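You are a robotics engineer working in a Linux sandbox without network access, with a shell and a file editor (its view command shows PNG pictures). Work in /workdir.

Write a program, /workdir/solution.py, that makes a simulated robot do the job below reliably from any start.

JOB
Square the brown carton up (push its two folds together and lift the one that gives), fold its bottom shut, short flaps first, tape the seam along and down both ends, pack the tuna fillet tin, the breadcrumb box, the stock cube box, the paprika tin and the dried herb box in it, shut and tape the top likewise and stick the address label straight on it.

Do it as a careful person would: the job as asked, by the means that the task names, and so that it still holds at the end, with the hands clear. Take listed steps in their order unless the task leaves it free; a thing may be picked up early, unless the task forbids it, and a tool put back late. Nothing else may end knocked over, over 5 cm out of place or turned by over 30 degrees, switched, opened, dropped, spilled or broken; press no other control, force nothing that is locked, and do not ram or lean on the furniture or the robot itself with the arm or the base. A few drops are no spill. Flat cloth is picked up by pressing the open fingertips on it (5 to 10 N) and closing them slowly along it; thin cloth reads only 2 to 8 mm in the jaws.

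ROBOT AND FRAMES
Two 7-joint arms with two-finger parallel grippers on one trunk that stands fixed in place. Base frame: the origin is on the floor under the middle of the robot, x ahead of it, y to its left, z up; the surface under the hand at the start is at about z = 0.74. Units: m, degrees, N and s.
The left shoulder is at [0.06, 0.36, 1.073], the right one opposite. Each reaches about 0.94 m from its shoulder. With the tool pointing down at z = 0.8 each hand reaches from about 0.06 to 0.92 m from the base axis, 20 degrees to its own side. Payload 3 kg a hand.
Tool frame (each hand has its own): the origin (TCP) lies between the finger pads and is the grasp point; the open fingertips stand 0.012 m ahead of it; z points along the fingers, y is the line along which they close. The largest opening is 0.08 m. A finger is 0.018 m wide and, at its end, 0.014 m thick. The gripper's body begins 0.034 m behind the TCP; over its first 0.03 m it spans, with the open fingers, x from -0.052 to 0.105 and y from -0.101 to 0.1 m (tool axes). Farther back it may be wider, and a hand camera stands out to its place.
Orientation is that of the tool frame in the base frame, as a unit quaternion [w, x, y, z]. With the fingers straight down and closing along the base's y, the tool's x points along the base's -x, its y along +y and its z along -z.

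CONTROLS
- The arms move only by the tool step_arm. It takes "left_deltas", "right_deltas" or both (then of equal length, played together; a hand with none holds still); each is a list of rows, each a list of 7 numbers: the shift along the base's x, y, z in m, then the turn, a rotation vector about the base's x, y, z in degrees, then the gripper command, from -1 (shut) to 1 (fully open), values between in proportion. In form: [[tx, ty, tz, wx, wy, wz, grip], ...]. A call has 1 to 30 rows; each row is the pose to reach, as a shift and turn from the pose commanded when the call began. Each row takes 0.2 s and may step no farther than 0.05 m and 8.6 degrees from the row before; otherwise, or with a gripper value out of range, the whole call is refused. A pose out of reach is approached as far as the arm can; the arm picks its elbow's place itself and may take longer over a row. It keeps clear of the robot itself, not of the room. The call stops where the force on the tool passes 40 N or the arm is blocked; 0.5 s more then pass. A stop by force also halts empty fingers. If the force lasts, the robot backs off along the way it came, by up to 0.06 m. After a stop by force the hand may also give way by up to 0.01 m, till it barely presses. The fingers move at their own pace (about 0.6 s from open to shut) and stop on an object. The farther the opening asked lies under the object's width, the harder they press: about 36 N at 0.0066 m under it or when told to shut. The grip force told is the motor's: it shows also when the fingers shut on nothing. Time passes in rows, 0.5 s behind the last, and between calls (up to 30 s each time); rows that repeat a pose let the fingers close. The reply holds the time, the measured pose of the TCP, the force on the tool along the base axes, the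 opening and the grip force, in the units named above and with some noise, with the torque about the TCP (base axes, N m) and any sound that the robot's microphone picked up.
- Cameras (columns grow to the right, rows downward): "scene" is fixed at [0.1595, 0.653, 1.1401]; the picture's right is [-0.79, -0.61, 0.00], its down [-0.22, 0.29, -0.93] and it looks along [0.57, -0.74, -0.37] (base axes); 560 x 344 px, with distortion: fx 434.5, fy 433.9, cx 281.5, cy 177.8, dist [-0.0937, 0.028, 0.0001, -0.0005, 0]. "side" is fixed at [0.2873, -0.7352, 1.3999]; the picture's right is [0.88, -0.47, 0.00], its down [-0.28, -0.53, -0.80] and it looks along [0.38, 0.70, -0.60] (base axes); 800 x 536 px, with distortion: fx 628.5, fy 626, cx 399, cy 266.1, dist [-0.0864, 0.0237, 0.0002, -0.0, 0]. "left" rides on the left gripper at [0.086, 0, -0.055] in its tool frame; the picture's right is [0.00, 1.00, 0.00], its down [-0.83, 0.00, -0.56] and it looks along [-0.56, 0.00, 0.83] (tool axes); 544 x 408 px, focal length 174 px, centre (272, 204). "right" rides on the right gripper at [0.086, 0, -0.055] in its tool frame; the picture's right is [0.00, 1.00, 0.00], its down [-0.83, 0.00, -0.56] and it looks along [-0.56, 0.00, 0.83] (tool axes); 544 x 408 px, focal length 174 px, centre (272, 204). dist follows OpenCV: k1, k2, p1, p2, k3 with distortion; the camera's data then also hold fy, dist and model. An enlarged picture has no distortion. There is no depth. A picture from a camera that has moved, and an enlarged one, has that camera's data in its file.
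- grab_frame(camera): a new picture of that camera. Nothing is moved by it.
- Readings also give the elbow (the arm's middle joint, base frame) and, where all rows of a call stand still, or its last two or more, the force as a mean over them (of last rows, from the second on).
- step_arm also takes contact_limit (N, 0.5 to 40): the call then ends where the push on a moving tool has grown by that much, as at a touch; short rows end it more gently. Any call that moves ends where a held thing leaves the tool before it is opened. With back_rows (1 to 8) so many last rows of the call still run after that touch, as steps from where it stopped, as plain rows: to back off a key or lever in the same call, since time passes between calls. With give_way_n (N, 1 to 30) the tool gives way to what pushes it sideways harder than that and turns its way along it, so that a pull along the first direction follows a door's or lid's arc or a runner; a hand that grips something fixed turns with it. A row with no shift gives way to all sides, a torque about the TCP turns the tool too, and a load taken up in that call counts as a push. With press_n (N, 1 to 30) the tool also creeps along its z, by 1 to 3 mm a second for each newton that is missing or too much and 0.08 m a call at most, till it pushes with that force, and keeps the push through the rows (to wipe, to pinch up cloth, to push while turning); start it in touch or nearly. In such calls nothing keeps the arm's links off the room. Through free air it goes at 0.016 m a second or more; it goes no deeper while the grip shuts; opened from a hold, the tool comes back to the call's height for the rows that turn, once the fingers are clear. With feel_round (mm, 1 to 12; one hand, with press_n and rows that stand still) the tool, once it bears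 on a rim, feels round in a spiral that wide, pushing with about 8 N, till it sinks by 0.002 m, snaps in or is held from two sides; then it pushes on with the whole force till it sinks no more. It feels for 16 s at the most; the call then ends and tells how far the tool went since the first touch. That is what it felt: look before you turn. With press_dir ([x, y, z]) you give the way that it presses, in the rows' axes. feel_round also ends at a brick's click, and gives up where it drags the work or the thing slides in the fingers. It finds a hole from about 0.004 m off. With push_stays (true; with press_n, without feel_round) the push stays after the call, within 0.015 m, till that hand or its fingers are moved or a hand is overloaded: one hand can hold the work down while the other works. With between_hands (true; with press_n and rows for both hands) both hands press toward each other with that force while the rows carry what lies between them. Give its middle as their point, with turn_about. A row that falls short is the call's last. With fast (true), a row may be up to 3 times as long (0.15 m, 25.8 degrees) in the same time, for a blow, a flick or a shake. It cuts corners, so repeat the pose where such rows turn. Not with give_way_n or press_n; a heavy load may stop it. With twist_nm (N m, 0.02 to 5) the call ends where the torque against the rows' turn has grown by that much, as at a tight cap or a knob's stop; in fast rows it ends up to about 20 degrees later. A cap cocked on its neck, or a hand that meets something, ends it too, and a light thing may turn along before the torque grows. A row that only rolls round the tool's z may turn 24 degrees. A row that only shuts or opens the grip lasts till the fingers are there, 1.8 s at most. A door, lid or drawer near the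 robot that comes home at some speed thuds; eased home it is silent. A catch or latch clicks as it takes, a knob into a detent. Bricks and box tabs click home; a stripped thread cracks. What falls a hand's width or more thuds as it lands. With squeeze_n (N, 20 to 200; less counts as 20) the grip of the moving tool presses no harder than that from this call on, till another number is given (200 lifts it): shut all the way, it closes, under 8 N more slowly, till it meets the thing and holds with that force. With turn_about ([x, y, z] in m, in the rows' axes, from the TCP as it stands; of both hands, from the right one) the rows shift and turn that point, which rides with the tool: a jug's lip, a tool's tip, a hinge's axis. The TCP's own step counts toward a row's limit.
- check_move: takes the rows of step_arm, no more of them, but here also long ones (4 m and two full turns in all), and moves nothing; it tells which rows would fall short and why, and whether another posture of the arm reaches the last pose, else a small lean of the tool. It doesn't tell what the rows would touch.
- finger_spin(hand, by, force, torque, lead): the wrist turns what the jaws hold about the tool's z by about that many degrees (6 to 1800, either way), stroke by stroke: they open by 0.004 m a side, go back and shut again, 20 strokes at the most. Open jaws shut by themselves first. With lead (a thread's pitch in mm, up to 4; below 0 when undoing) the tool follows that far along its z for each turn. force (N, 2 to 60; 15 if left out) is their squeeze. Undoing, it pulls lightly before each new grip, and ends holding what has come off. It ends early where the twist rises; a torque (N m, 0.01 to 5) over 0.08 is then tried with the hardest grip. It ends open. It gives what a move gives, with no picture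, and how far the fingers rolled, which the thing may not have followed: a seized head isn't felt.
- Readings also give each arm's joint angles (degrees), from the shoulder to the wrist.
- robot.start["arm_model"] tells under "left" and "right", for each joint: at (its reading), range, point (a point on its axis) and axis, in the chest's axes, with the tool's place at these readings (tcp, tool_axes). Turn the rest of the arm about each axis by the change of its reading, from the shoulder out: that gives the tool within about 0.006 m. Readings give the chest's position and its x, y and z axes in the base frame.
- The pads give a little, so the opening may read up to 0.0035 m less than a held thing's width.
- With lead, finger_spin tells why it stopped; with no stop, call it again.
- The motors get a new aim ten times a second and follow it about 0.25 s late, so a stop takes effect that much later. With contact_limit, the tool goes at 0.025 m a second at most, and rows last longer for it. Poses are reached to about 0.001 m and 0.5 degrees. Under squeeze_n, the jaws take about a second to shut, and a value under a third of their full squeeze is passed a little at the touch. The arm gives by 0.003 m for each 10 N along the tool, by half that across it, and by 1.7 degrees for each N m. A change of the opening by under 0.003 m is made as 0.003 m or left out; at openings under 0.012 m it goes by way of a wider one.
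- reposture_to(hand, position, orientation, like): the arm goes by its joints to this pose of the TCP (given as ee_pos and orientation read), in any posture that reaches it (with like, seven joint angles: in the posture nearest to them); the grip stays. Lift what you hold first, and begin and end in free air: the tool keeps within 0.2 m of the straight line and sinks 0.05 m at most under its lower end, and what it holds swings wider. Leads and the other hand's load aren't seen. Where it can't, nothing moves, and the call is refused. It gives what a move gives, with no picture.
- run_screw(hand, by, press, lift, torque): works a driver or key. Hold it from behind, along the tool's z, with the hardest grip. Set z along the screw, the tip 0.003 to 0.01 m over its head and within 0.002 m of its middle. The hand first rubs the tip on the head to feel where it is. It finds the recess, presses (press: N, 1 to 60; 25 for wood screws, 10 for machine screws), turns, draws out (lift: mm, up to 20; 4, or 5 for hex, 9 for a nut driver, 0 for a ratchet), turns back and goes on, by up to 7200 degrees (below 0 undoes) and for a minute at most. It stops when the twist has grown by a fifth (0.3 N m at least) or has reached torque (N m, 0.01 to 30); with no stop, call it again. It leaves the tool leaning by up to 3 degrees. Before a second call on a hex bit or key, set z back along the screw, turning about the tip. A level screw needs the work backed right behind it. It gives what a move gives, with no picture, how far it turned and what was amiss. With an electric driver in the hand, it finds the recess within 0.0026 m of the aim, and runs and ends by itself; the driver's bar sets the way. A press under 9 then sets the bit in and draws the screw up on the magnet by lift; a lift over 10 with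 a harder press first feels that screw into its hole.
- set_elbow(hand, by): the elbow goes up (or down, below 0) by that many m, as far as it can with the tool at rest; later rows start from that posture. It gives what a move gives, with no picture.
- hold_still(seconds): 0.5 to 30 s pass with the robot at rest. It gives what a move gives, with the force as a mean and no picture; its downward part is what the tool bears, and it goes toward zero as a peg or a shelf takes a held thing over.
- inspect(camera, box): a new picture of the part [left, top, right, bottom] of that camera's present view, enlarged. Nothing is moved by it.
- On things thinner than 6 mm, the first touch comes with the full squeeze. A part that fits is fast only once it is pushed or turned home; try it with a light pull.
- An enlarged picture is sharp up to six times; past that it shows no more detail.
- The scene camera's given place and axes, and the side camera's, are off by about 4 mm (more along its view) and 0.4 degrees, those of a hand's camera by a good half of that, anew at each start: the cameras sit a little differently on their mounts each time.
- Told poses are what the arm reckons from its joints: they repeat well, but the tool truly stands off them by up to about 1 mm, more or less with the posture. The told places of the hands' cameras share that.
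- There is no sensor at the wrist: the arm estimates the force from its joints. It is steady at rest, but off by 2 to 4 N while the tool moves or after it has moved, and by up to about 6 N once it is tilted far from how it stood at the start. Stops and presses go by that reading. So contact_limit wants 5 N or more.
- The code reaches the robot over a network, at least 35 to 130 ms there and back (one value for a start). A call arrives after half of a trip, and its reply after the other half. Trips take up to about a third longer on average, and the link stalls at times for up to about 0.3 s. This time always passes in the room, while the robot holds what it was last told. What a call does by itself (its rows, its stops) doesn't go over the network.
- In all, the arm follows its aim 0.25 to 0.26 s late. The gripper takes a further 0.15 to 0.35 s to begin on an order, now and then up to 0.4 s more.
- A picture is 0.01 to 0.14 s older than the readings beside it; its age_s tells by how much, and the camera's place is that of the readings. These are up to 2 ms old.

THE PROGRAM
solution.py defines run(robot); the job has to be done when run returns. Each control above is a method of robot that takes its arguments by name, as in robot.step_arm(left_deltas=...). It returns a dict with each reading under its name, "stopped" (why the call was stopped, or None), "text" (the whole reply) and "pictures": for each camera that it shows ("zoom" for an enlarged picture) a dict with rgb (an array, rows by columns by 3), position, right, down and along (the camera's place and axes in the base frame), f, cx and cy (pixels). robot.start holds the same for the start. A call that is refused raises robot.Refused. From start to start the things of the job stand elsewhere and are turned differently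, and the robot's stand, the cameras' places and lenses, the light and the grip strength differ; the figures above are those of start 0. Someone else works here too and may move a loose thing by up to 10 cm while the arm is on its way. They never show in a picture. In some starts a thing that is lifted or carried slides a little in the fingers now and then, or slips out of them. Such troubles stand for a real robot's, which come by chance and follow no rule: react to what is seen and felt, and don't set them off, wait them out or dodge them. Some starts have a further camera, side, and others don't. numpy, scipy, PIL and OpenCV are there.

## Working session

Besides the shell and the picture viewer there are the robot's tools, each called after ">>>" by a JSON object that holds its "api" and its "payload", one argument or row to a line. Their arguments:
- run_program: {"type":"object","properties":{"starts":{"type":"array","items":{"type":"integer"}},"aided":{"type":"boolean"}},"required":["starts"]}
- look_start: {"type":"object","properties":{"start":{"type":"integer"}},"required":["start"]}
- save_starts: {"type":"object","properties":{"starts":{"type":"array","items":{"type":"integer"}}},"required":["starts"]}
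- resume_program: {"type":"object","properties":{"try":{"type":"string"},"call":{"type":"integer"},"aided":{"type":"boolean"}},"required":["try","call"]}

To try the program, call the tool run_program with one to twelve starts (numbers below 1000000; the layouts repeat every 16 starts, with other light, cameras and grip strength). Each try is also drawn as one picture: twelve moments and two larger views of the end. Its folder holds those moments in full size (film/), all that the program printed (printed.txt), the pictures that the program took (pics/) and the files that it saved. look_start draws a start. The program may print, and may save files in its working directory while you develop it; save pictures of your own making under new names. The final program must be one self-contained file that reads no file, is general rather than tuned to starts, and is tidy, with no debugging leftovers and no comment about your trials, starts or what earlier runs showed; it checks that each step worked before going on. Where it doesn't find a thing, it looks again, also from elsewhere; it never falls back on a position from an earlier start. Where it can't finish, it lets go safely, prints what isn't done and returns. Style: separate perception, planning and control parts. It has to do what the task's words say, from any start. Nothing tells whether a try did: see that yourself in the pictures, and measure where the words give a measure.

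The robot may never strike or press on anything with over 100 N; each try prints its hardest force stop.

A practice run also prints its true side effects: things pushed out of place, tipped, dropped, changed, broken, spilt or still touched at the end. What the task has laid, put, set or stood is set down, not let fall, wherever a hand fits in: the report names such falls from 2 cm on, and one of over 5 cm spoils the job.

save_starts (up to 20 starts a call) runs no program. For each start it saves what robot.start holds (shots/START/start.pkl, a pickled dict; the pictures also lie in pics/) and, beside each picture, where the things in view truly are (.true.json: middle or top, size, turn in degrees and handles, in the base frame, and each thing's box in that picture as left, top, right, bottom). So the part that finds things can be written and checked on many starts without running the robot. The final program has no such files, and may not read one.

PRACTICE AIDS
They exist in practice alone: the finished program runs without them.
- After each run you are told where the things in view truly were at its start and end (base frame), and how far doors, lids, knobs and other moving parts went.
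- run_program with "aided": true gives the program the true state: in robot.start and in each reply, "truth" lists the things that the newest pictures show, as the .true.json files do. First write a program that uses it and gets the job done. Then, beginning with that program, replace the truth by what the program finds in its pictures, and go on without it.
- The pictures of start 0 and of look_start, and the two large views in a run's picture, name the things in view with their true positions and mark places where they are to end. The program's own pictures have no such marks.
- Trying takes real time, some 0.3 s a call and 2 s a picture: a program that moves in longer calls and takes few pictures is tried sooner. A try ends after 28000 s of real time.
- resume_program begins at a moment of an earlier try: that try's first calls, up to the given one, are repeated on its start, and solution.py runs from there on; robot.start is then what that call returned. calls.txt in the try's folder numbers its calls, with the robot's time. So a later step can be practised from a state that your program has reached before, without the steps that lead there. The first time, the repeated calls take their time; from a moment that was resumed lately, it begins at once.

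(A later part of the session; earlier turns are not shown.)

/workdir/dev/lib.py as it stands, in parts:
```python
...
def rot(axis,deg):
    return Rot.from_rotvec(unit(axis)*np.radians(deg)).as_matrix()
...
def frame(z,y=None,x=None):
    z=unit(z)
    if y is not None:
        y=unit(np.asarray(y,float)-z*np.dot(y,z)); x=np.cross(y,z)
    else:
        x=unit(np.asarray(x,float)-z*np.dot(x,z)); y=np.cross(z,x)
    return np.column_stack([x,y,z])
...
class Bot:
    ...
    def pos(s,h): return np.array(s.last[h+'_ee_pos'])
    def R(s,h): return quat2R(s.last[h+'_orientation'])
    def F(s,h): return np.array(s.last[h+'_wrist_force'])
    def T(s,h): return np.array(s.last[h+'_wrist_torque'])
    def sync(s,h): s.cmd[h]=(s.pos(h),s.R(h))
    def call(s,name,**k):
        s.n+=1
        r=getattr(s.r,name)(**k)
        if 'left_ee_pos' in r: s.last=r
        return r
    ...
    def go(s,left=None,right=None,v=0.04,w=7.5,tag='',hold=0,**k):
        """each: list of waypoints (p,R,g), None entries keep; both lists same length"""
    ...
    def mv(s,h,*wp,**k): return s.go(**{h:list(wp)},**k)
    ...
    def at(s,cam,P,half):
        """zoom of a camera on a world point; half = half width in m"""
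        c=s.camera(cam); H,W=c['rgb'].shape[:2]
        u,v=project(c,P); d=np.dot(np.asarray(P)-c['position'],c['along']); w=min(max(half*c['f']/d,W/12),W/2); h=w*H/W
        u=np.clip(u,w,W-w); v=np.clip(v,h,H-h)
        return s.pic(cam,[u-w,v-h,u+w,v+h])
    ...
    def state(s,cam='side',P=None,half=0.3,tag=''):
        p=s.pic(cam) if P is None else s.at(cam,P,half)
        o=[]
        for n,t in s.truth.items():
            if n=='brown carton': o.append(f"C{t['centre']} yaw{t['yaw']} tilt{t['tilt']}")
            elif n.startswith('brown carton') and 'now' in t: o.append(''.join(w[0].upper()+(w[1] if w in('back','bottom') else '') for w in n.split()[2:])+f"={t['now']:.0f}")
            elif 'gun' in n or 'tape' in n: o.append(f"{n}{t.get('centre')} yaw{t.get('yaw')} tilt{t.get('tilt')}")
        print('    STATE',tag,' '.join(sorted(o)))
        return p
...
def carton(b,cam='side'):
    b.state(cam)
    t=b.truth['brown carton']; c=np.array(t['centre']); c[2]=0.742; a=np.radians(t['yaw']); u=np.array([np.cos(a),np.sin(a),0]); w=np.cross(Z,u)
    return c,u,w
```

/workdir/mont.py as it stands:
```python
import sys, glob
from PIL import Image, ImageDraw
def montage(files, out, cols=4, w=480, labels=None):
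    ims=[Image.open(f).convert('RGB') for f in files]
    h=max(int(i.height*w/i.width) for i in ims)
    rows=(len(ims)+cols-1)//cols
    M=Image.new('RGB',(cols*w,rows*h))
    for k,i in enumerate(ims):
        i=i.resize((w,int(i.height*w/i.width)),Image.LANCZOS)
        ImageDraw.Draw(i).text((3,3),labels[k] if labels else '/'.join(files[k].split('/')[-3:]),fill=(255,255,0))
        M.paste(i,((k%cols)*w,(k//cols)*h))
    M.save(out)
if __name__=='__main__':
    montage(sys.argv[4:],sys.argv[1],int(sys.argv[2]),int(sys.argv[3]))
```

>>> {"api": "resume_program", "payload": {
  "try": "005_start0",
  "call": 4,
  "aided": true
}}

```text
start 0: the program ran to its end; ended at 47 s after 35 calls; force stops 0; side effects: none; picture: runs/009_start0/film.png
truly, at the start (base frame, m): brown carton middle [0.739, -0.123, 0.744], turned -105.0 degrees; tuna fillet tin middle [0.571, 0.208, 0.753], turned 135.0 degrees; brown carton inside top [0.701, -0.113, 0.82], turned -105.0 degrees; breadcrumb box middle [0.733, 0.211, 0.756], turned 93.0 degrees; stock cube box middle [0.557, 0.097, 0.752], turned -92.0 degrees; paprika tin middle [0.637, 0.083, 0.755], turned -93.0 degrees; dried herb box middle [0.75, 0.07, 0.753], turned -89.0 degrees; address label middle [0.843, 0.168, 0.815], turned -107.0 degrees; brown carton back bottom flap middle [0.621, -0.247, 0.753], turned to 0.0 degrees (shut 90.0, open 0.0); brown carton right bottom flap middle [0.616, -0.282, 0.746], turned to -0.0 degrees (shut 90.0, open 0.0); brown carton front bottom flap middle [0.658, -0.102, 0.744], turned to 0.0 degrees (shut 90.0, open 0.0); slim hot pepper tuna can middle [0.605, 0.363, 0.768], turned -65.0 degrees; brown carton left bottom flap middle [0.671,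 -0.069, 0.75], turned to 0.0 degrees (shut 90.0, open 0.0); brown carton back wall middle [0.702, -0.268, 0.753], turned to 178.0 degrees (shut 90.0, open 0.0); brown carton right wall middle [0.693, -0.302, 0.746], turned to 2.0 degrees (shut 90.0, open 0.0); slim sweet corn tuna can middle [0.605, 0.445, 0.768], turned -125.0 degrees
truly, at the end (base frame, m): brown carton middle [0.664, -0.165, 0.744], turned -91.0 degrees; tuna fillet tin middle [0.571, 0.208, 0.753], turned 135.0 degrees; brown carton inside top [0.624, -0.165, 0.82], turned -91.0 degrees; breadcrumb box middle [0.733, 0.211, 0.756], turned 93.0 degrees; stock cube box middle [0.557, 0.097, 0.752], turned -92.0 degrees; paprika tin middle [0.637, 0.083, 0.755], turned -93.0 degrees; dried herb box middle [0.75, 0.07, 0.753], turned -89.0 degrees; address label middle [0.843, 0.168, 0.815], turned -107.0 degrees; brown carton left wall middle [0.665, -0.13, 0.75], turned to 2.0 degrees (shut 90.0, open 0.0); brown carton right wall middle [0.661, -0.351, 0.746], turned to 2.0 degrees (shut 90.0, open 0.0); brown carton left top flap middle [0.745, -0.132, 0.75], turned to 0.0 degrees (shut 90.0, open 0.0); brown carton left bottom flap middle [0.585, -0.129, 0.75], turned to 0.0 degrees (shut 90.0, open 0.0); brown carton right top flap middle [0.741, -0.352, 0.746], turned to -0.0 degrees (shut 90.0, open 0.0); brown carton right bottom flap middle [0.581, -0.349, 0.746], turned to -0.0 degrees (shut 90.0, open 0.0); red tape gun middle [0.737, -0.543, 0.769], turned -2.0 degrees; brown carton back wall middle [0.661, -0.315, 0.753], turned to 178.0 degrees (shut 90.0, open 0.0)
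truly, parts that move: brown carton back bottom flap turns from 90 (shut) to 0 (open) degrees: 0 at the start, 0 to 0 on the way, 0 at the end; brown carton right bottom flap turns from 90 (shut) to 0 (open) degrees: -0 at the start, -0 to -0 on the way, -0 at the end; brown carton front bottom flap turns from 90 (shut) to 0 (open) degrees: 0 at the start, 0 to 0.1 on the way, 0.1 at the end; brown carton left bottom flap turns from 90 (shut) to 0 (open) degrees: 0 at the start, 0 to 0 on the way, 0 at the end; brown carton back wall turns from 90 (shut) to 0 (open) degrees: 178 at the start, 177 to 178 on the way, 178 at the end; brown carton right wall turns from 90 (shut) to 0 (open) degrees: 2 at the start, 2 to 3 on the way, 2 at the end; brown carton left wall turns from 90 (shut) to 0 (open) degrees: 2 at the start, 2 to 3 on the way, 2 at the end; brown carton back top flap turns from 90 (shut) to 0 (open) degrees: 0 at the start, 0 to 0 on the way, 0 at the end
18.7  |l p[ 0.6693 -0.0426  0.7555] F[-3.6 20.5  7.6] T[-0.06 -0.22 -0.01] o0.04 g0.0 ERR 8mm 0.6deg |r p[ 0.6616 -0.4333  0.7585] F[ -1.  -16.4  -0.6] T[-0.18  0.01  0.21] o0.04 g0.1 ERR 10mm 0.6deg
    STATE  BaW=178 C[0.666, -0.162, 0.744] yaw-91.0 tilt0 FTF=0 LBoF=0 LTF=0 LW=2 RBoF=-0 RTF=-0 RW=2
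[8] t=21.2  |l p[ 0.6713 -0.0439  0.7555] F[-3.5 33.8  9. ] T[ 0.03 -0.08 -0.39] o0.04 g0.0 ERR 15mm 1.1deg |r p[ 0.6619 -0.4339  0.7602] F[ -0.9 -30.4   0.2] T[-0.37  0.1   0.25] o0.04 g0.1 ERR 19mm 1.2deg
    STATE  BaW=177 C[0.668, -0.163, 0.744] yaw-91.0 tilt0 FTF=0 LBoF=0 LTF=0 LW=3 RBoF=-0 RTF=-0 RW=3
    STATE  BaW=178 C[0.665, -0.163, 0.744] yaw-91.0 tilt0 LBoF=0 LTF=0 LW=2 RBoF=-0 RTF=-0 RW=2 red tape gun[0.737, -0.543, 0.769] yaw-2.0 tilt0
VAR 7 0.002 20 0.0085
[17] t=30.3  |l p[ 0.6687 -0.0447  0.7552] F[-3.5 18.6  5. ] T[-0.15 -0.23 -0.14] o0.04 g0.3 ERR 8mm 0.6deg |r p[ 0.6606 -0.4347  0.7613] F[ -1.8 -16.3  -0.7] T[-0.1   0.03  0.07] o0.04 g0.0 ERR 10mm 0.6deg
    STATE  BaW=178 C[0.666, -0.164, 0.744] yaw-91.0 tilt0 LBoF=0 LTF=0 LW=2 RBoF=-0 RTF=-0 RW=2 red tape gun[0.737, -0.543, 0.769] yaw-2.0 tilt0
[19] t=32.8  |l p[ 0.6704 -0.0454  0.7555] F[-2.5 33.4  5.7] T[-0.06 -0.17 -0.38] o0.04 g0.0 ERR 16mm 1.1deg |r p[ 0.6612 -0.4351  0.7625] F[ -1.4 -29.    0.8] T[-0.26  0.12  0.12] o0.04 g0.0 ERR 18mm 1.1deg
    STATE  BaW=177 C[0.668, -0.165, 0.744] yaw-91.0 tilt0 LBoF=0 LTF=0 LW=3 RBoF=-0 RTF=-0 RW=3 red tape gun[0.737, -0.543, 0.769] yaw-2.0 tilt0
    STATE  BaW=178 C[0.665, -0.164, 0.744] yaw-91.0 tilt0 LBoF=0 LTF=0 LW=2 RBoF=-0 RTF=-0 RW=2 red tape gun[0.737, -0.543, 0.769] yaw-2.0 tilt0
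VAR 7 0.002 20 0.0105
[28] t=41.7  |l p[ 0.6688 -0.0458  0.7552] F[-4.5 20.1  6.9] T[-0.02 -0.24 -0.12] o0.04 g0.2 ERR 8mm 0.7deg |r p[ 0.6606 -0.4363  0.7626] F[ -0.7 -16.7  -0.2] T[-0.21  0.01  0.  ] o0.04 g0.0 ERR 10mm 0.6deg
    STATE  BaW=178 C[0.666, -0.165, 0.744] yaw-91.0 tilt0 LBoF=0 LTF=0 LW=2 RBoF=-0 RTF=-0 RW=2 red tape gun[0.737, -0.543, 0.769] yaw-2.0 tilt0
[30] t=44.2  |l p[ 0.6703 -0.0468  0.7555] F[-3.  30.5  6.7] T[ 0.07 -0.28 -0.44] o0.04 g0.0 ERR 15mm 1.0deg |r p[ 0.661  -0.4367  0.7641] F[ -1.  -31.1   0.7] T[-0.37  0.06  0.1 ] o0.04 g0.1 ERR 18mm 1.3deg
    STATE  BaW=177 C[0.667, -0.166, 0.744] yaw-91.0 tilt0 LBoF=0 LTF=0 LW=3 RBoF=-0 RTF=-0 RW=3 red tape gun[0.737, -0.543, 0.769] yaw-2.0 tilt0
    STATE  BaW=178 C[0.664, -0.165, 0.744] yaw-91.0 tilt0 LBoF=0 LTF=0 LW=2 RBoF=-0 RTF=-0 RW=2 red tape gun[0.737, -0.543, 0.769] yaw-2.0 tilt0
```

```bash
cd /workdir && ls runs/009_start0/pics/*_zoom.png | tr '\n' ' '; python3 mont.py v/a.png 3 600 $(ls runs/009_start0/pics/*_zoom.png | sed -n '3,4p;7,8p;11,12p')
```

```text
runs/009_start0/pics/014_zoom.png runs/009_start0/pics/016_zoom.png runs/009_start0/pics/017_zoom.png runs/009_start0/pics/018_zoom.png runs/009_start0/pics/027_zoom.png runs/009_start0/pics/029_zoom.png runs/009_start0/pics/030_zoom.png runs/009_start0/pics/031_zoom.png runs/009_start0/pics/040_zoom.png runs/009_start0/pics/042_zoom.png runs/009_start0/pics/043_zoom.png runs/009_start0/pics/044_zoom.png 
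```

View /workdir/v/a.png

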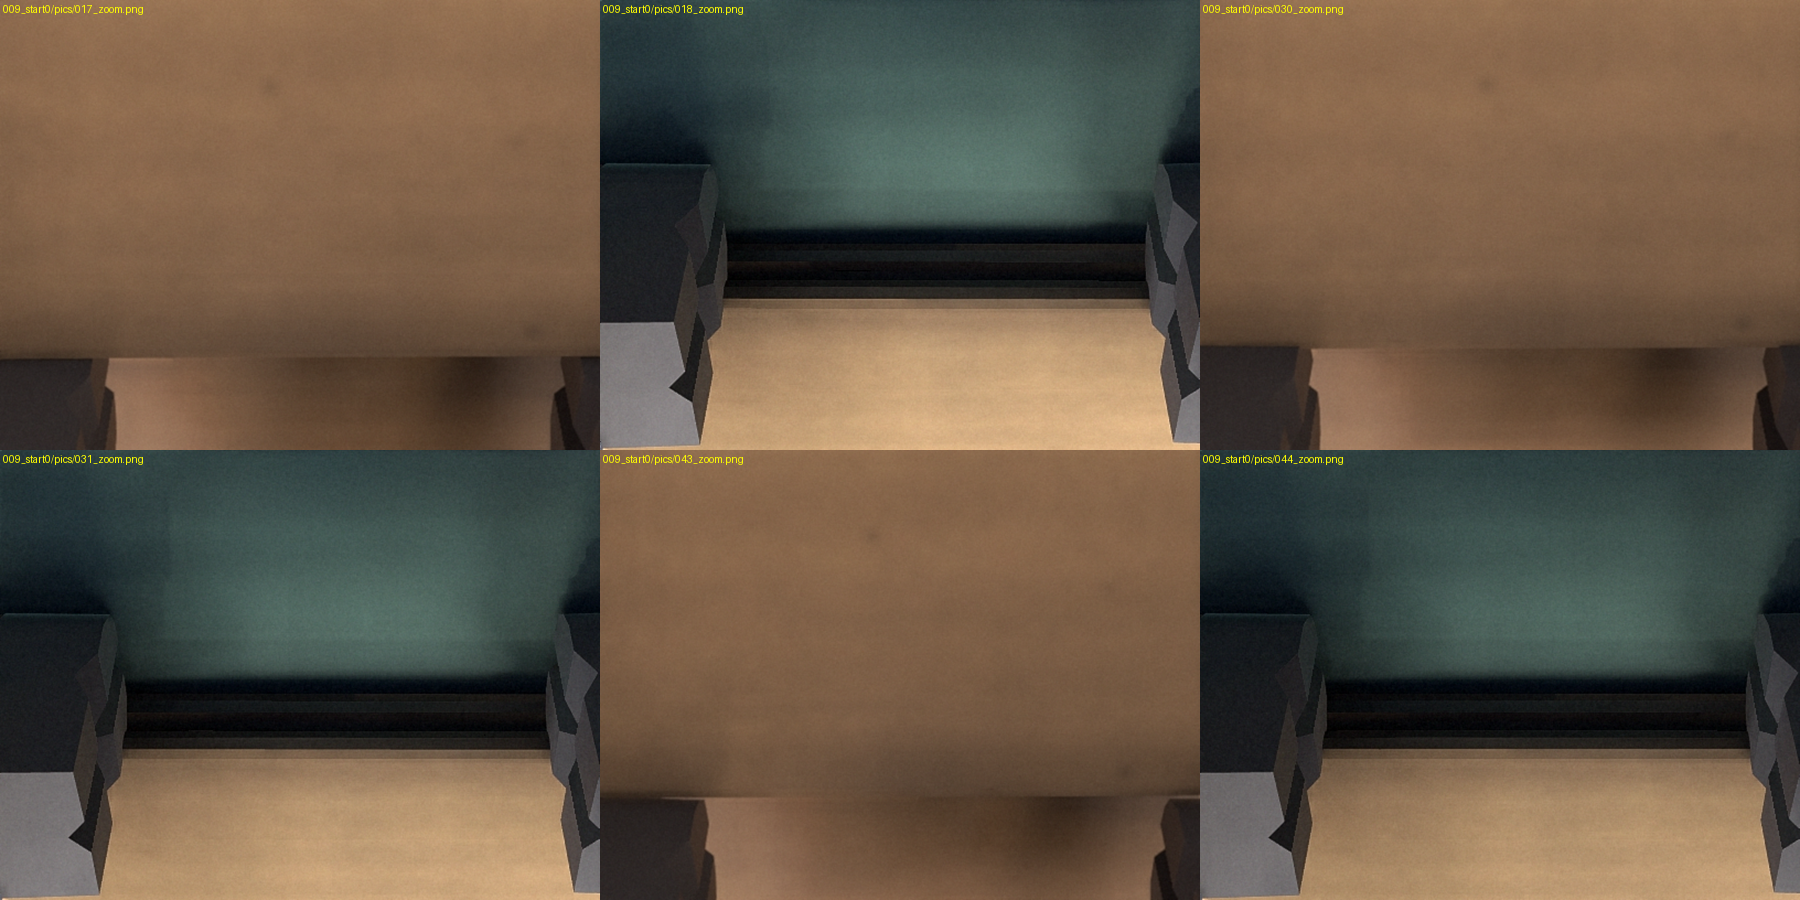

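```bash
cd /workdir && sed -i "s/{t\['now'\]:.0f}/{t['now']:g}/" dev/lib.py && cat > solution.py <<'E'
import sys; sys.path.insert(0,'/workdir/dev')
from lib import *
def run(robot):
    b=Bot(robot); t0=time.time()
    c,u,w=carton(b)
    def tool(side,tilt,cam=1):  # side +1: right hand; camera outward
        z=-Z*np.cos(np.radians(tilt))-side*u*np.sin(np.radians(tilt))
        return frame(z,x=side*u*cam)
    def tcp(edge,R,cam=1): # inner edge of the fingertip
        return edge-R@np.array([-0.009*cam,0,0.012])
    b.verbose=False
    def st():
        b.at('scene',c+u*0.07,0.3); T=b.truth
        print(b.n,'FL',b.F('left'),'FR',b.F('right'),'zR',b.pos('right')[2],'RW',T['brown carton right wall']['now'],'tilt',T['brown carton']['tilt'],T['brown carton']['centre'][2],b.last['stopped'])
        return T['brown carton right wall']['now']
    tl,hl,tr,hr=7,0.002,20,0.0075
    RL=tool(-1,tl); RR=tool(1,tr,-1)
    pl=tcp(c-u*(0.11+0.012)+Z*hl,RL); pr=tcp(c+u*(0.26+0.015)+Z*hr,RR,-1)
    b.go((pl+Z*0.12,RL,0.04),(pr+Z*0.12,RR,0.04),tag='above')
    b.go((pl+Z*0.01,RL),(pr+Z*0.01,RR),tag='down')
    b.go((pl,),(pr,),v=0.004,tag='down')
    b.go((pl+u*0.012,),(pr-u*0.015,),v=0.004,hold=2)
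    for d in (0.006,0.010,0.014,0.017,0.019):
        b.go((pl+u*(0.012+d),),(pr-u*(0.015+d),),v=0.002,hold=3); st()
    p0=b.cmd['right'][0]
    for dz in (0.003,0.006,0.01,0.015,0.02,0.03,0.04,0.05):
        b.mv('right',(p0+Z*dz-u*dz*dz/0.5,),v=0.002,hold=3)
        if st()>20 or b.last['stopped']: break
    b.at('side',c+u*0.07,0.3)
E
```

```text
(no output)
```

>>> {"api": "resume_program", "payload": {
  "try": "005_start0",
  "call": 4,
  "aided": true
}}

```text
start 0: the program ran to its end; ended at 40 s after 32 calls; force stops 0; side effects: rk carton is still touched; rk carton right is still touched; rk carton left is still touched; picture: runs/010_start0/film.png
truly, at the start (base frame, m): brown carton middle [0.739, -0.123, 0.744], turned -105.0 degrees; tuna fillet tin middle [0.571, 0.208, 0.753], turned 135.0 degrees; brown carton inside top [0.701, -0.113, 0.82], turned -105.0 degrees; breadcrumb box middle [0.733, 0.211, 0.756], turned 93.0 degrees; stock cube box middle [0.557, 0.097, 0.752], turned -92.0 degrees; paprika tin middle [0.637, 0.083, 0.755], turned -93.0 degrees; dried herb box middle [0.75, 0.07, 0.753], turned -89.0 degrees; address label middle [0.843, 0.168, 0.815], turned -107.0 degrees; brown carton back bottom flap middle [0.621, -0.247, 0.753], turned to 0.0 degrees (shut 90.0, open 0.0); brown carton right bottom flap middle [0.616, -0.282, 0.746], turned to -0.0 degrees (shut 90.0, open 0.0); brown carton front bottom flap middle [0.658, -0.102, 0.744], turned to 0.0 degrees (shut 90.0, open 0.0); slim hot pepper tuna can middle [0.605, 0.363, 0.768], turned -65.0 degrees; brown carton left bottom flap middle [0.671, -0.069, 0.75], turned to 0.0 degrees (shut 90.0, open 0.0); brown carton back wall middle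 [0.702, -0.268, 0.753], turned to 178.0 degrees (shut 90.0, open 0.0); brown carton right wall middle [0.693, -0.302, 0.746], turned to 2.0 degrees (shut 90.0, open 0.0); slim sweet corn tuna can middle [0.605, 0.445, 0.768], turned -125.0 degrees
truly, at the end (base frame, m): brown carton middle [0.669, -0.165, 0.744], turned -91.0 degrees; tuna fillet tin middle [0.571, 0.208, 0.753], turned 135.0 degrees; brown carton inside top [0.629, -0.164, 0.82], turned -91.0 degrees; breadcrumb box middle [0.733, 0.211, 0.756], turned 93.0 degrees; stock cube box middle [0.557, 0.097, 0.752], turned -92.0 degrees; paprika tin middle [0.637, 0.083, 0.755], turned -93.0 degrees; dried herb box middle [0.75, 0.07, 0.753], turned -89.0 degrees; address label middle [0.843, 0.168, 0.815], turned -107.0 degrees; brown carton left wall middle [0.67, -0.122, 0.778], turned to 24.0 degrees (shut 90.0, open 0.0); brown carton right wall middle [0.664, -0.344, 0.774], turned to 24.0 degrees (shut 90.0, open 0.0); brown carton left top flap middle [0.749, -0.124, 0.778], turned to 0.0 degrees (shut 90.0, open 0.0); brown carton left bottom flap middle [0.59, -0.121, 0.778], turned to 0.0 degrees (shut 90.0, open 0.0); brown carton right top flap middle [0.744, -0.346, 0.774], turned to -0.0 degrees (shut 90.0, open 0.0); brown carton right bottom flap middle [0.585, -0.342, 0.774], turned to -0.0 degrees (shut 90.0, open 0.0); brown carton back wall middle [0.665, -0.302, 0.808], turned to 156.1 degrees (shut 90.0, open 0.0); brown carton front top flap middle [0.752, -0.167, 0.744], turned to 0.0 degrees (shut 90.0, open 0.0)
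truly, parts that move: brown carton back bottom flap turns from 90 (shut) to 0 (open) degrees: 0 at the start, 0 to 0 on the way, 0 at the end; brown carton right bottom flap turns from 90 (shut) to 0 (open) degrees: -0 at the start, -0 to -0 on the way, -0 at the end; brown carton front bottom flap turns from 90 (shut) to 0 (open) degrees: 0 at the start, 0 to 0.1 on the way, 0.1 at the end; brown carton left bottom flap turns from 90 (shut) to 0 (open) degrees: 0 at the start, 0 to 0 on the way, 0 at the end; brown carton back wall turns from 90 (shut) to 0 (open) degrees: 178 at the start, 156.1 to 178 on the way, 156.1 at the end; brown carton right wall turns from 90 (shut) to 0 (open) degrees: 2 at the start, 2 to 24 on the way, 24 at the end; brown carton left wall turns from 90 (shut) to 0 (open) degrees: 2 at the start, 2 to 24 on the way, 24 at the end; brown carton back top flap turns from 90 (shut) to 0 (open) degrees: 0 at the start, 0 to 0 on the way, 0 at the end
    STATE  BaBoF=0 BaTF=0 BaW=178 C[0.666, -0.161, 0.744] yaw-91.0 tilt0 FBoF=0.1 FTF=0 LW=2 RBoF=-0 RW=2
7 FL [-2.1 10.6  3.3] FR [ -1.  -10.6  -0.8] zR 0.7592 RW 2.0 tilt 0 0.744 None
9 FL [-4.8 19.9  6. ] FR [ -0.5 -17.3  -1.4] zR 0.7602 RW 2.7 tilt 0 0.744 None
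11 FL [-4.3 26.5  6.2] FR [ -0.6 -23.2  -1.1] zR 0.7607 RW 2.8 tilt 0 0.744 None
13 FL [-3.7 31.9  7.3] FR [ -1.1 -29.9  -0.4] zR 0.7613 RW 3.0 tilt 0 0.744 None
15 FL [-3.8 36.2  8.1] FR [ -1.5 -33.4  -0.5] zR 0.7618 RW 3.2 tilt 0 0.744 None
17 FL [-3.3 35.9  7.9] FR [ -1.1 -32.9  -0.7] zR 0.7646 RW 4.3 tilt 0 0.744 None
19 FL [-2.8 35.8  7.8] FR [ -0.2 -32.5  -0.7] zR 0.7672 RW 5.4 tilt 0 0.744 None
21 FL [-2.6 35.6  7.6] FR [ -0.4 -29.8  -0.3] zR 0.7723 RW 7.3 tilt 0 0.744 None
23 FL [-2.4 35.3  7.5] FR [ -1.2 -30.7   1.8] zR 0.7778 RW 9.4 tilt 0 0.744 None
25 FL [-2.3 35.3  7.5] FR [  0.1 -30.6   2.9] zR 0.7829 RW 11.3 tilt 0 0.744 None
27 FL [-2.1 35.   7.3] FR [ -1.5 -27.6   3.1] zR 0.7937 RW 15.7 tilt 0 0.744 None
29 FL [-1.8 34.4  6.9] FR [ -1.6 -26.2   5.6] zR 0.8038 RW 19.6 tilt 0 0.744 None
31 FL [-1.6 33.5  6.6] FR [  0.7 -24.    5.7] zR 0.8142 RW 24.0 tilt 0 0.744 None
```

```bash
cd /workdir
tail -3 runs/010_start0/calls.txt; cat > solution.py <<'E'
import sys; sys.path.insert(0,'/workdir/dev')
from lib import *
def run(robot):
    b=Bot(robot); t0=time.time(); b.verbose=False
    c,u,w=carton(b,'scene')
    def st(tag=''):
        b.at('scene',c+u*0.07+Z*0.05,0.3); T=b.truth
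        W=[T[k]['now'] for k in ('brown carton right wall','brown carton left wall') if k in T]
        print(b.n,tag,'FL',b.F('left'),'FR',b.F('right'),'pR',b.pos('right'),'RW',W,'C',T['brown carton']['tilt'],T['brown carton']['centre'],b.last['stopped'])
    RR=b.R('right'); RL=b.R('left')
    # measured poses are where the carton is; commanded ones lie 17 mm deeper
    pl=b.pos('left'); pr=b.pos('right')
    arc=lambda th: 0.15*(u*np.cos(np.radians(th))+Z*np.sin(np.radians(th)))
    b.go((pl-u*0.014,),(pr+u*0.010,),v=0.003,hold=2); st('eased')
    b.sync('left'); b.sync('right'); p0=b.pos('right')-arc(24)
    for th in (35,45,60):
        b.mv('right',*[(p0+arc(a),) for a in np.linspace(th-10,th,3)[1:]],v=0.01,hold=2); st(th)
    for th in (55,50,45,40,30):
        b.mv('right',(p0+arc(th),),v=0.01,hold=2); st(th)
    b.at('side',c+u*0.07,0.3)
E
```

```text
34 40.3 s step_arm
35 40.3 s inspect
36 40.4 s inspect
```

>>> {"api": "resume_program", "payload": {
  "try": "010_start0",
  "call": 36,
  "aided": true
}}

```text
start 0: the program ran to its end; ended at 56 s after 20 calls; force stops 0; side effects: rk carton right is still touched; rk carton left is still touched; picture: runs/011_start0/film.png
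truly, at the start (base frame, m): brown carton middle [0.739, -0.123, 0.744], turned -105.0 degrees; tuna fillet tin middle [0.571, 0.208, 0.753], turned 135.0 degrees; brown carton inside top [0.701, -0.113, 0.82], turned -105.0 degrees; breadcrumb box middle [0.733, 0.211, 0.756], turned 93.0 degrees; stock cube box middle [0.557, 0.097, 0.752], turned -92.0 degrees; paprika tin middle [0.637, 0.083, 0.755], turned -93.0 degrees; dried herb box middle [0.75, 0.07, 0.753], turned -89.0 degrees; address label middle [0.843, 0.168, 0.815], turned -107.0 degrees; brown carton back bottom flap middle [0.621, -0.247, 0.753], turned to 0.0 degrees (shut 90.0, open 0.0); brown carton right bottom flap middle [0.616, -0.282, 0.746], turned to -0.0 degrees (shut 90.0, open 0.0); brown carton front bottom flap middle [0.658, -0.102, 0.744], turned to 0.0 degrees (shut 90.0, open 0.0); slim hot pepper tuna can middle [0.605, 0.363, 0.768], turned -65.0 degrees; brown carton left bottom flap middle [0.671, -0.069, 0.75], turned to 0.0 degrees (shut 90.0, open 0.0); brown carton back wall middle [0.702, -0.268, 0.753], turned to 178.0 degrees (shut 90.0, open 0.0); brown carton right wall middle [0.693, -0.302, 0.746], turned to 2.0 degrees (shut 90.0, open 0.0); slim sweet corn tuna can middle [0.605, 0.445, 0.768], turned -125.0 degrees
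truly, at the end (base frame, m): brown carton middle [0.666, -0.163, 0.744], turned -91.0 degrees; tuna fillet tin middle [0.571, 0.208, 0.753], turned 135.0 degrees; brown carton inside top [0.626, -0.162, 0.82], turned -91.0 degrees; breadcrumb box middle [0.733, 0.211, 0.756], turned 93.0 degrees; stock cube box middle [0.557, 0.097, 0.752], turned -92.0 degrees; paprika tin middle [0.637, 0.083, 0.755], turned -93.0 degrees; dried herb box middle [0.75, 0.07, 0.753], turned -89.0 degrees; address label middle [0.843, 0.168, 0.815], turned -107.0 degrees; brown carton left wall middle [0.667, -0.118, 0.783], turned to 28.4 degrees (shut 90.0, open 0.0); brown carton right wall middle [0.663, -0.34, 0.78], turned to 28.4 degrees (shut 90.0, open 0.0); brown carton left top flap middle [0.747, -0.12, 0.783], turned to 0.0 degrees (shut 90.0, open 0.0); brown carton left bottom flap middle [0.587, -0.117, 0.783], turned to 0.0 degrees (shut 90.0, open 0.0); brown carton right top flap middle [0.743, -0.341, 0.78], turned to -0.0 degrees (shut 90.0, open 0.0); brown carton right bottom flap middle [0.583, -0.339, 0.78], turned to -0.0 degrees (shut 90.0, open 0.0); brown carton back wall middle [0.664, -0.295, 0.819], turned to 151.6 degrees (shut 90.0, open 0.0); brown carton front top flap middle [0.75, -0.165, 0.744], turned to 0.1 degrees (shut 90.0, open 0.0)
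truly, parts that move: brown carton back bottom flap turns from 90 (shut) to 0 (open) degrees: 0 at the start, 0 to 0 on the way, 0 at the end; brown carton right bottom flap turns from 90 (shut) to 0 (open) degrees: -0 at the start, -0 to -0 on the way, -0 at the end; brown carton front bottom flap turns from 90 (shut) to 0 (open) degrees: 0 at the start, 0 to 0.1 on the way, 0.1 at the end; brown carton left bottom flap turns from 90 (shut) to 0 (open) degrees: 0 at the start, 0 to 0 on the way, 0 at the end; brown carton back wall turns from 90 (shut) to 0 (open) degrees: 178 at the start, 121 to 178 on the way, 151.6 at the end; brown carton right wall turns from 90 (shut) to 0 (open) degrees: 2 at the start, 2 to 59 on the way, 28.4 at the end; brown carton left wall turns from 90 (shut) to 0 (open) degrees: 2 at the start, 2 to 59 on the way, 28.4 at the end; brown carton back top flap turns from 90 (shut) to 0 (open) degrees: 0 at the start, 0 to 0 on the way, 0 at the end
    STATE  BaW=156.1 C[0.669, -0.165, 0.744] yaw-91.0 tilt0 FTF=0 LBoF=0 LTF=0 LW=24 RBoF=-0 RTF=-0 RW=24
3 eased FL [-0.2  6.6  2.4] FR [ 1.7 -7.5  2.6] pR [ 0.6621 -0.4243  0.8099] RW [22.1, 22.1] C 0 [0.666, -0.164, 0.744] None
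5 35 FL [-0.5  7.2  2.5] FR [-1.2 -9.6  2.1] pR [ 0.6626 -0.4105  0.836 ] RW [33.5, 33.5] C 0 [0.666, -0.164, 0.744] None
7 45 FL [-0.7  7.9  2.6] FR [-1.5 -9.5  7.1] pR [ 0.6627 -0.3937  0.8574] RW [44.0, 44.0] C 0 [0.666, -0.164, 0.744] None
9 60 FL [-2.9 10.4  4.1] FR [  0.2 -10.7   5.4] pR [ 0.6636 -0.3643  0.8816] RW [59.0, 59.0] C 0 [0.666, -0.164, 0.744] None
11 55 FL [-0.6  8.8  3.6] FR [-1.4 -4.7  9.2] pR [ 0.6634 -0.3729  0.876 ] RW [54.8, 54.8] C 0 [0.666, -0.164, 0.744] None
13 50 FL [-0.8  9.   3.9] FR [ 0.9 -6.3  8.5] pR [ 0.6634 -0.3838  0.8672] RW [49.4, 49.4] C 0 [0.666, -0.164, 0.744] None
15 45 FL [-0.6  8.9  3.8] FR [-0.5 -6.2  7.1] pR [ 0.6629 -0.3933  0.8579] RW [44.1, 44.1] C 0 [0.666, -0.164, 0.744] None
17 40 FL [-0.5  8.7  3.8] FR [-1.  -6.5  5.5] pR [ 0.6628 -0.4023  0.8475] RW [38.8, 38.8] C 0 [0.666, -0.163, 0.744] None
19 30 FL [-0.7  8.7  4. ] FR [ 1.4 -7.4  4.5] pR [ 0.6624 -0.4168  0.825 ] RW [28.4, 28.4] C 0 [0.666, -0.163, 0.744] None
```

```bash
cd /workdir && cat >> dev/lib.py <<'E'
def walls(b,tag='',cam='scene',P=(0.66,-0.2,0.8),half=0.3):
    b.at(cam,np.array(P),half); T=b.truth
    W=[T[k]['now'] for k in ('brown carton right wall','brown carton left wall') if k in T]
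    C=T.get('brown carton',{})
    fl={''.join(w[0].upper() for w in k.split()[2:4])+('' if 'back' not in k else 'a'):t['now'] for k,t in T.items() if 'flap' in k and abs(t['now'])>1}
    print(b.n,tag,'FL',b.F('left'),'FR',b.F('right'),'W',W[:1],'C',C.get('centre'),C.get('yaw'),C.get('tilt'),fl,b.last['stopped'] or '')
    return W[0] if W else None
E
cat > solution.py <<'E'
import sys; sys.path.insert(0,'/workdir/dev')
from lib import *
def run(robot):
    b=Bot(robot); t0=time.time(); b.verbose=False
    c,u,w=carton(b,'scene')
    arc=lambda th: 0.15*(u*np.cos(np.radians(th))+Z*np.sin(np.radians(th)))
    pr=b.pos('right'); pl=b.pos('left')
    p0=pr-arc(59)
    b.mv('right',(pr+arc(45)*0.2,),v=0.005); walls(b,'released')
    b.call('hold_still',seconds=5); th=walls(b,'5s')
    b.call('hold_still',seconds=20); th=walls(b,'25s')
    # re-engage and go on
    b.mv('right',(p0+arc(th)*1.2,),(p0+arc(th)*1.01,),v=0.02)
    b.mv('right',*[(p0+arc(a)*0.995,) for a in np.linspace(th,72,8)],v=0.01,hold=2); walls(b,72)
    b.mv('left',(pl-u*0.03+Z*0.01,),(pl-u*0.06+Z*0.1,),(pl-u*0.2+Z*0.25,)); walls(b,'left away')
    for th in (80,90,100,110):
        b.mv('right',*[(p0+arc(a)*0.99,) for a in np.linspace(th-10,th,3)[1:]],v=0.01,hold=2); walls(b,th)
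    b.at('side',c+u*0.07,0.3)
    b.mv('right',(b.pos('right')+u*0.03+Z*0.02,),(b.pos('right')+u*0.12+Z*0.04,),v=0.005); walls(b,'released')
    b.call('hold_still',seconds=20); th=walls(b,'20s')
E
```

```text
(no output)
```

>>> {"api": "resume_program", "payload": {
  "try": "011_start0",
  "call": 45,
  "aided": true
}}

```text
start 0: the program ran to its end; ended at 118 s after 25 calls; force stops 0; side effects: none; picture: runs/012_start0/film.png
truly, at the start (base frame, m): brown carton middle [0.739, -0.123, 0.744], turned -105.0 degrees; tuna fillet tin middle [0.571, 0.208, 0.753], turned 135.0 degrees; brown carton inside top [0.701, -0.113, 0.82], turned -105.0 degrees; breadcrumb box middle [0.733, 0.211, 0.756], turned 93.0 degrees; stock cube box middle [0.557, 0.097, 0.752], turned -92.0 degrees; paprika tin middle [0.637, 0.083, 0.755], turned -93.0 degrees; dried herb box middle [0.75, 0.07, 0.753], turned -89.0 degrees; address label middle [0.843, 0.168, 0.815], turned -107.0 degrees; brown carton back bottom flap middle [0.621, -0.247, 0.753], turned to 0.0 degrees (shut 90.0, open 0.0); brown carton right bottom flap middle [0.616, -0.282, 0.746], turned to -0.0 degrees (shut 90.0, open 0.0); brown carton front bottom flap middle [0.658, -0.102, 0.744], turned to 0.0 degrees (shut 90.0, open 0.0); slim hot pepper tuna can middle [0.605, 0.363, 0.768], turned -65.0 degrees; brown carton left bottom flap middle [0.671, -0.069, 0.75], turned to 0.0 degrees (shut 90.0, open 0.0); brown carton back wall middle [0.702, -0.268, 0.753], turned to 178.0 degrees (shut 90.0, open 0.0); brown carton right wall middle [0.693, -0.302, 0.746], turned to 2.0 degrees (shut 90.0, open 0.0); slim sweet corn tuna can middle [0.605, 0.445, 0.768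], turned -125.0 degrees
truly, at the end (base frame, m): brown carton middle [0.666, -0.167, 0.744], turned -91.0 degrees; tuna fillet tin middle [0.571, 0.208, 0.753], turned 135.0 degrees; brown carton inside top [0.626, -0.167, 0.82], turned -91.0 degrees; breadcrumb box middle [0.733, 0.211, 0.756], turned 93.0 degrees; stock cube box middle [0.557, 0.097, 0.752], turned -92.0 degrees; paprika tin middle [0.637, 0.083, 0.755], turned -93.0 degrees; dried herb box middle [0.75, 0.07, 0.753], turned -89.0 degrees; address label middle [0.843, 0.168, 0.815], turned -107.0 degrees; brown carton back wall middle [0.663, -0.312, 0.787], turned to 164.7 degrees (shut 90.0, open 0.0); brown carton back bottom flap middle [0.58, -0.311, 0.787], turned to 0.0 degrees (shut 90.0, open 0.0); brown carton back top flap middle [0.747, -0.313, 0.787], turned to 0.0 degrees (shut 90.0, open 0.0); brown carton right bottom flap middle [0.583, -0.349, 0.764], turned to -0.0 degrees (shut 90.0, open 0.0); red tape gun middle [0.738, -0.535, 0.769], turned -2.0 degrees; brown carton front bottom flap middle [0.582, -0.166, 0.744], turned to 0.1 degrees (shut 90.0, open 0.0); brown carton left wall middle [0.666, -0.129, 0.767], turned to 15.3 degrees (shut 90.0, open 0.0); brown carton front top flap middle [0.749, -0.169, 0.744], turned to 0.0 degrees (shut 90.0, open 0.0)
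truly, parts that move: brown carton back bottom flap turns from 90 (shut) to 0 (open) degrees: 0 at the start, 0 to 0 on the way, 0 at the end; brown carton right bottom flap turns from 90 (shut) to 0 (open) degrees: -0 at the start, -0 to -0 on the way, -0 at the end; brown carton front bottom flap turns from 90 (shut) to 0 (open) degrees: 0 at the start, 0 to 0.1 on the way, 0.1 at the end; brown carton left bottom flap turns from 90 (shut) to 0 (open) degrees: 0 at the start, 0 to 0 on the way, 0 at the end; brown carton back wall turns from 90 (shut) to 0 (open) degrees: 178 at the start, 121 to 178 on the way, 164.7 at the end; brown carton right wall turns from 90 (shut) to 0 (open) degrees: 2 at the start, 2 to 59 on the way, 15.3 at the end; brown carton left wall turns from 90 (shut) to 0 (open) degrees: 24 at the start, 15.3 to 59 on the way, 15.3 at the end; brown carton left top flap turns from 90 (shut) to 0 (open) degrees: 0 at the start, 0 to 0 on the way, 0 at the end
    STATE  BaW=121 C[0.666, -0.164, 0.744] yaw-91.0 tilt0 FTF=0.1 LBoF=0 LTF=0 LW=59 RBoF=-0 RTF=-0 RW=59
3 released FL [-0.3  4.   3.9] FR [ 0.4  2.2 -0.3] W [45.3] C [0.665, -0.167, 0.757] -91.0 7 {} 
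5 5s FL [0.2 3.6 3.5] FR [0.5 2.  0. ] W [45.3] C [0.665, -0.167, 0.757] -91.0 7 {} 
7 25s FL [0.2 3.5 3.6] FR [0.5 1.8 0. ] W [45.3] C [0.665, -0.167, 0.757] -91.0 7 {} 
10 72 FL [-0.7  2.4  4. ] FR [-1.8 -0.1 -1.2] W [15.3] C [0.666, -0.167, 0.744] -91.0 0 {} 
12 left away FL [-1.   0.6  0.7] FR [-1.3  0.5 -1. ] W [15.3] C [0.666, -0.167, 0.744] -91.0 0 {} 
14 80 FL [-1.   0.7  0.7] FR [-0.4  0.5 -2. ] W [15.3] C [0.666, -0.167, 0.744] -91.0 0 {} 
16 90 FL [-0.7  0.7  0.5] FR [ 0.6 -0.6  0.6] W [15.3] C [0.666, -0.167, 0.744] -91.0 0 {} 
18 100 FL [-0.7  0.7  0.6] FR [ 0.  -0.6 -1.4] W [15.3] C [0.666, -0.167, 0.744] -91.0 0 {} 
20 110 FL [-0.4  1.   0.4] FR [-0.6 -0.9 -0.3] W [15.3] C [0.666, -0.167, 0.744] -91.0 0 {} 
23 released FL [-0.9  1.2  0.2] FR [ 0.7  2.9 -0.7] W [15.3] C [0.666, -0.167, 0.744] -91.0 0 {} 
25 20s FL [-1.   1.1  0.1] FR [ 0.6  2.6 -0.8] W [15.3] C [0.666, -0.167, 0.744] -91.0 0 {}
```

```bash
cd /workdir && cat > solution.py <<'E'
import sys; sys.path.insert(0,'/workdir/dev')
from lib import *
def run(robot):
    b=Bot(robot); t0=time.time(); b.verbose=False
    c,u,w=carton(b,'scene')
    arc=lambda th: 0.15*(u*np.cos(np.radians(th))+Z*np.sin(np.radians(th)))
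    pr=b.pos('right'); pl=b.pos('left'); R0=b.R('right')
    e=pr+R0@np.array([0.009,0,0.012])
    p0=e-arc(59); print(p0-c)
    def at(th,tilt,k=0.0):
        R=rot(w,-(20-tilt))@R0
        if abs(R[2,2])<abs(R0[2,2]) and abs(tilt)<20: R=rot(w,(20-tilt))@R0
        return (p0+arc(th)*(1-k/0.15)-R@np.array([0.009,0,0.012]),R)
    # commanded pose is 4 mm deeper than the measured one: keep that
    b.mv('right',at(65,20),at(72,20),v=0.01,hold=2); walls(b,72)
    b.mv('left',(pl-u*0.03+Z*0.01,),(pl-u*0.06+Z*0.1,),(pl-u*0.2+Z*0.25,)); walls(b,'left away')
    for th in (80,90,100,110,120,130):
        b.mv('right',at(th-5,20),at(th,20),v=0.01,hold=2); walls(b,th)
    b.at('side',c+u*0.07,0.3)
    for th in (120,110,100,90):
        b.mv('right',at(th,20,-0.012),v=0.01,hold=2); walls(b,th)
    b.mv('right',(b.pos('right')+u*0.03+Z*0.03,),v=0.01); walls(b,'released')
    b.call('hold_still',seconds=20); th=walls(b,'20s')
E
```

```text
(no output)
```

>>> {"api": "resume_program", "payload": {
  "try": "011_start0",
  "call": 45,
  "aided": true
}}

```text
start 0: the program ran to its end; ended at 93 s after 30 calls; force stops 0; side effects: none; picture: runs/013_start0/film.png
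truly, at the start (base frame, m): brown carton middle [0.739, -0.123, 0.744], turned -105.0 degrees; tuna fillet tin middle [0.571, 0.208, 0.753], turned 135.0 degrees; brown carton inside top [0.701, -0.113, 0.82], turned -105.0 degrees; breadcrumb box middle [0.733, 0.211, 0.756], turned 93.0 degrees; stock cube box middle [0.557, 0.097, 0.752], turned -92.0 degrees; paprika tin middle [0.637, 0.083, 0.755], turned -93.0 degrees; dried herb box middle [0.75, 0.07, 0.753], turned -89.0 degrees; address label middle [0.843, 0.168, 0.815], turned -107.0 degrees; brown carton back bottom flap middle [0.621, -0.247, 0.753], turned to 0.0 degrees (shut 90.0, open 0.0); brown carton right bottom flap middle [0.616, -0.282, 0.746], turned to -0.0 degrees (shut 90.0, open 0.0); brown carton front bottom flap middle [0.658, -0.102, 0.744], turned to 0.0 degrees (shut 90.0, open 0.0); slim hot pepper tuna can middle [0.605, 0.363, 0.768], turned -65.0 degrees; brown carton left bottom flap middle [0.671, -0.069, 0.75], turned to 0.0 degrees (shut 90.0, open 0.0); brown carton back wall middle [0.702, -0.268, 0.753], turned to 178.0 degrees (shut 90.0, open 0.0); brown carton right wall middle [0.693, -0.302, 0.746], turned to 2.0 degrees (shut 90.0, open 0.0); slim sweet corn tuna can middle [0.605, 0.445, 0.768], turned -125.0 degrees
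truly, at the end (base frame, m): brown carton middle [0.666, -0.108, 0.744], turned -91.0 degrees; tuna fillet tin middle [0.571, 0.208, 0.753], turned 135.0 degrees; brown carton inside top [0.626, -0.108, 0.82], turned -91.0 degrees; breadcrumb box middle [0.733, 0.211, 0.756], turned 93.0 degrees; stock cube box middle [0.557, 0.097, 0.752], turned -92.0 degrees; paprika tin middle [0.637, 0.083, 0.755], turned -93.0 degrees; dried herb box middle [0.75, 0.07, 0.753], turned -89.0 degrees; address label middle [0.843, 0.168, 0.815], turned -107.0 degrees; brown carton back wall middle [0.664, -0.248, 0.801], turned to 159.3 degrees (shut 90.0, open 0.0); brown carton right wall middle [0.663, -0.289, 0.77], turned to 20.7 degrees (shut 90.0, open 0.0); brown carton back bottom flap middle [0.58, -0.247, 0.801], turned to 0.0 degrees (shut 90.0, open 0.0); brown carton back top flap middle [0.748, -0.25, 0.801], turned to 0.0 degrees (shut 90.0, open 0.0); brown carton right bottom flap middle [0.583, -0.288, 0.77], turned to -0.0 degrees (shut 90.0, open 0.0); brown carton front bottom flap middle [0.582, -0.107, 0.744], turned to 0.1 degrees (shut 90.0, open 0.0); brown carton left wall middle [0.666, -0.068, 0.774], turned to 20.7 degrees (shut 90.0, open 0.0); brown carton front top flap middle [0.75, -0.11, 0.744], turned to 0.1 degrees (shut 90.0, open 0.0)
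truly, parts that move: brown carton back bottom flap turns from 90 (shut) to 0 (open) degrees: 0 at the start, 0 to 0 on the way, 0 at the end; brown carton right bottom flap turns from 90 (shut) to 0 (open) degrees: -0 at the start, -0 to -0 on the way, -0 at the end; brown carton front bottom flap turns from 90 (shut) to 0 (open) degrees: 0 at the start, 0 to 0.1 on the way, 0.1 at the end; brown carton left bottom flap turns from 90 (shut) to 0 (open) degrees: 0 at the start, 0 to 0 on the way, 0 at the end; brown carton back wall turns from 90 (shut) to 0 (open) degrees: 178 at the start, 107.9 to 178 on the way, 159.3 at the end; brown carton right wall turns from 90 (shut) to 0 (open) degrees: 2 at the start, 2 to 72.2 on the way, 20.7 at the end; brown carton left wall turns from 90 (shut) to 0 (open) degrees: 59 at the start, 20.7 to 72.2 on the way, 20.7 at the end; brown carton left top flap turns from 90 (shut) to 0 (open) degrees: 0 at the start, 0 to 0 on the way, 0 at the end
    STATE  BaW=121 C[0.666, -0.164, 0.744] yaw-91.0 tilt0 FBoF=0.1 FTF=0.1 LBoF=0 LTF=0 LW=59 RBoF=-0 RTF=-0 RW=59
[-0.0008 -0.1105  0.003 ]
3 72 FL [-0.9 24.4  8.5] FR [  0.2 -17.3   8.6] W [72.2] C [0.668, -0.169, 0.744] -92.0 0 {} 
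5 left away FL [-0.6  0.4 -0.1] FR [-0.7  1.5  0.5] W [20.7] C [0.666, -0.108, 0.744] -91.0 0 {} 
7 80 FL [-1.   0.1  0.8] FR [-1.1 -0.3 -1.3] W [20.7] C [0.666, -0.108, 0.744] -91.0 0 {} 
9 90 FL [-0.9  0.1  0.8] FR [ 0.7 -1.1 -0.5] W [20.7] C [0.666, -0.108, 0.744] -91.0 0 {} 
11 100 FL [-0.9  0.1  0.8] FR [0.1 0.3 0.4] W [20.7] C [0.666, -0.108, 0.744] -91.0 0 {} 
13 110 FL [-0.3 -0.1  0. ] FR [-0.3  1.3 -0.5] W [20.7] C [0.666, -0.108, 0.744] -91.0 0 {} 
15 120 FL [-0.3 -0.1  0. ] FR [-0.2  0.8  0.1] W [20.7] C [0.666, -0.108, 0.744] -91.0 0 {} 
17 130 FL [ 0.1  0.2 -0.5] FR [ 0.8 -1.4  1.5] W [20.7] C [0.666, -0.108, 0.744] -91.0 0 {} 
20 120 FL [-0.5  0.7 -0.4] FR [-1.1  0.8  0.3] W [20.7] C [0.666, -0.108, 0.744] -91.0 0 {} 
22 110 FL [-0.4  0.7 -0.3] FR [ 0.2  1.7 -0.5] W [20.7] C [0.666, -0.108, 0.744] -91.0 0 {} 
24 100 FL [-0.7  0.6 -0.5] FR [-0.6  2.7  0.5] W [20.7] C [0.666, -0.108, 0.744] -91.0 0 {} 
26 90 FL [-0.8  0.1 -0.7] FR [0.  1.2 0. ] W [20.7] C [0.666, -0.108, 0.744] -91.0 0 {} 
28 released FL [-0.8  0.2 -0.8] FR [ 0.5  2.4 -1.8] W [20.7] C [0.666, -0.108, 0.744] -91.0 0 {} 
30 20s FL [-0.8  0.  -0.7] FR [ 0.3  2.5 -1.8] W [20.7] C [0.666, -0.108, 0.744] -91.0 0 {}
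```

```bash
cd /workdir && sed -n 2,4p runs/005_start0/printed.txt | cut -c1-150; cat > solution.py <<'E'
import sys; sys.path.insert(0,'/workdir/dev')
from lib import *
def run(robot):
    b=Bot(robot); t0=time.time(); b.verbose=False
    c,u,w=carton(b,'scene')
    arc=lambda th: 0.15*(u*np.cos(np.radians(th))+Z*np.sin(np.radians(th)))
    pr=b.pos('right'); pl=b.pos('left'); R0=b.R('right'); L0=b.R('left')
    e=pr+R0@np.array([0.009,0,0.012]); el=pl+L0@np.array([-0.009,0,0.012])
    p0=e-arc(59)
    def at(th,sh,k=0.0):
        return (p0+u*sh+arc(th)*(1-k/0.15)-R0@np.array([0.009,0,0.012]),R0)
    def lf(tilt,sh):
        R=frame(-Z*np.cos(np.radians(tilt))+u*np.sin(np.radians(tilt)),x=-u)
        E=el+u*sh; E[2]=0.743+0.018*np.sin(np.radians(tilt))
        return (E-R@np.array([-0.009,0,0.012]),R)
    b.go([lf(7,0.06),lf(30,0.065)],[at(59,0.06),at(59,0.06)],v=0.01,w=3,hold=2); walls(b,'shifted')
    for th in (70,80,88):
        b.mv('right',at(th-5,0.06),at(th,0.06,0.001),v=0.01,hold=2); walls(b,th)
    pl=b.pos('left')
    b.mv('left',(pl-u*0.02+Z*0.01,),v=0.004); walls(b,'left off')
    b.mv('left',(pl-u*0.08+Z*0.1,),(pl-u*0.2+Z*0.25,)); walls(b,'left away')
    for th in (100,110,120,130):
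        b.mv('right',at(th-5,0.06,0.001),at(th,0.06,0.001),v=0.01,hold=2); walls(b,th)
    b.at('side',c+u*0.07,0.3)
    for th in (120,110,100,90):
        b.mv('right',at(th,0.06,-0.012),v=0.01,hold=2); walls(b,th)
    b.mv('right',(b.pos('right')+u*0.03+Z*0.03,),v=0.01); walls(b,'released')
    b.call('hold_still',seconds=20); th=walls(b,'20s')
E
```

```text
[2] t=4.9  |r p[ 0.7196 -0.1956  0.7669] F[-1.9 -0.2  6.1] T[0.05 0.03 0.04] o0.0799 g0.1
[3] t=7.2  |r p[ 0.6612 -0.2389  0.7671] F[2.6 2.5 4.5] T[-0.18  0.19 -0.08] o0.0799 g0.1
[4] t=8.4  |r p[ 0.6598 -0.24    0.8634] F[ 0.3  0.4 -0.9] T[0.12 0.17 0.03] o0.0799 g0.1 ERR 4mm 0.3deg
```

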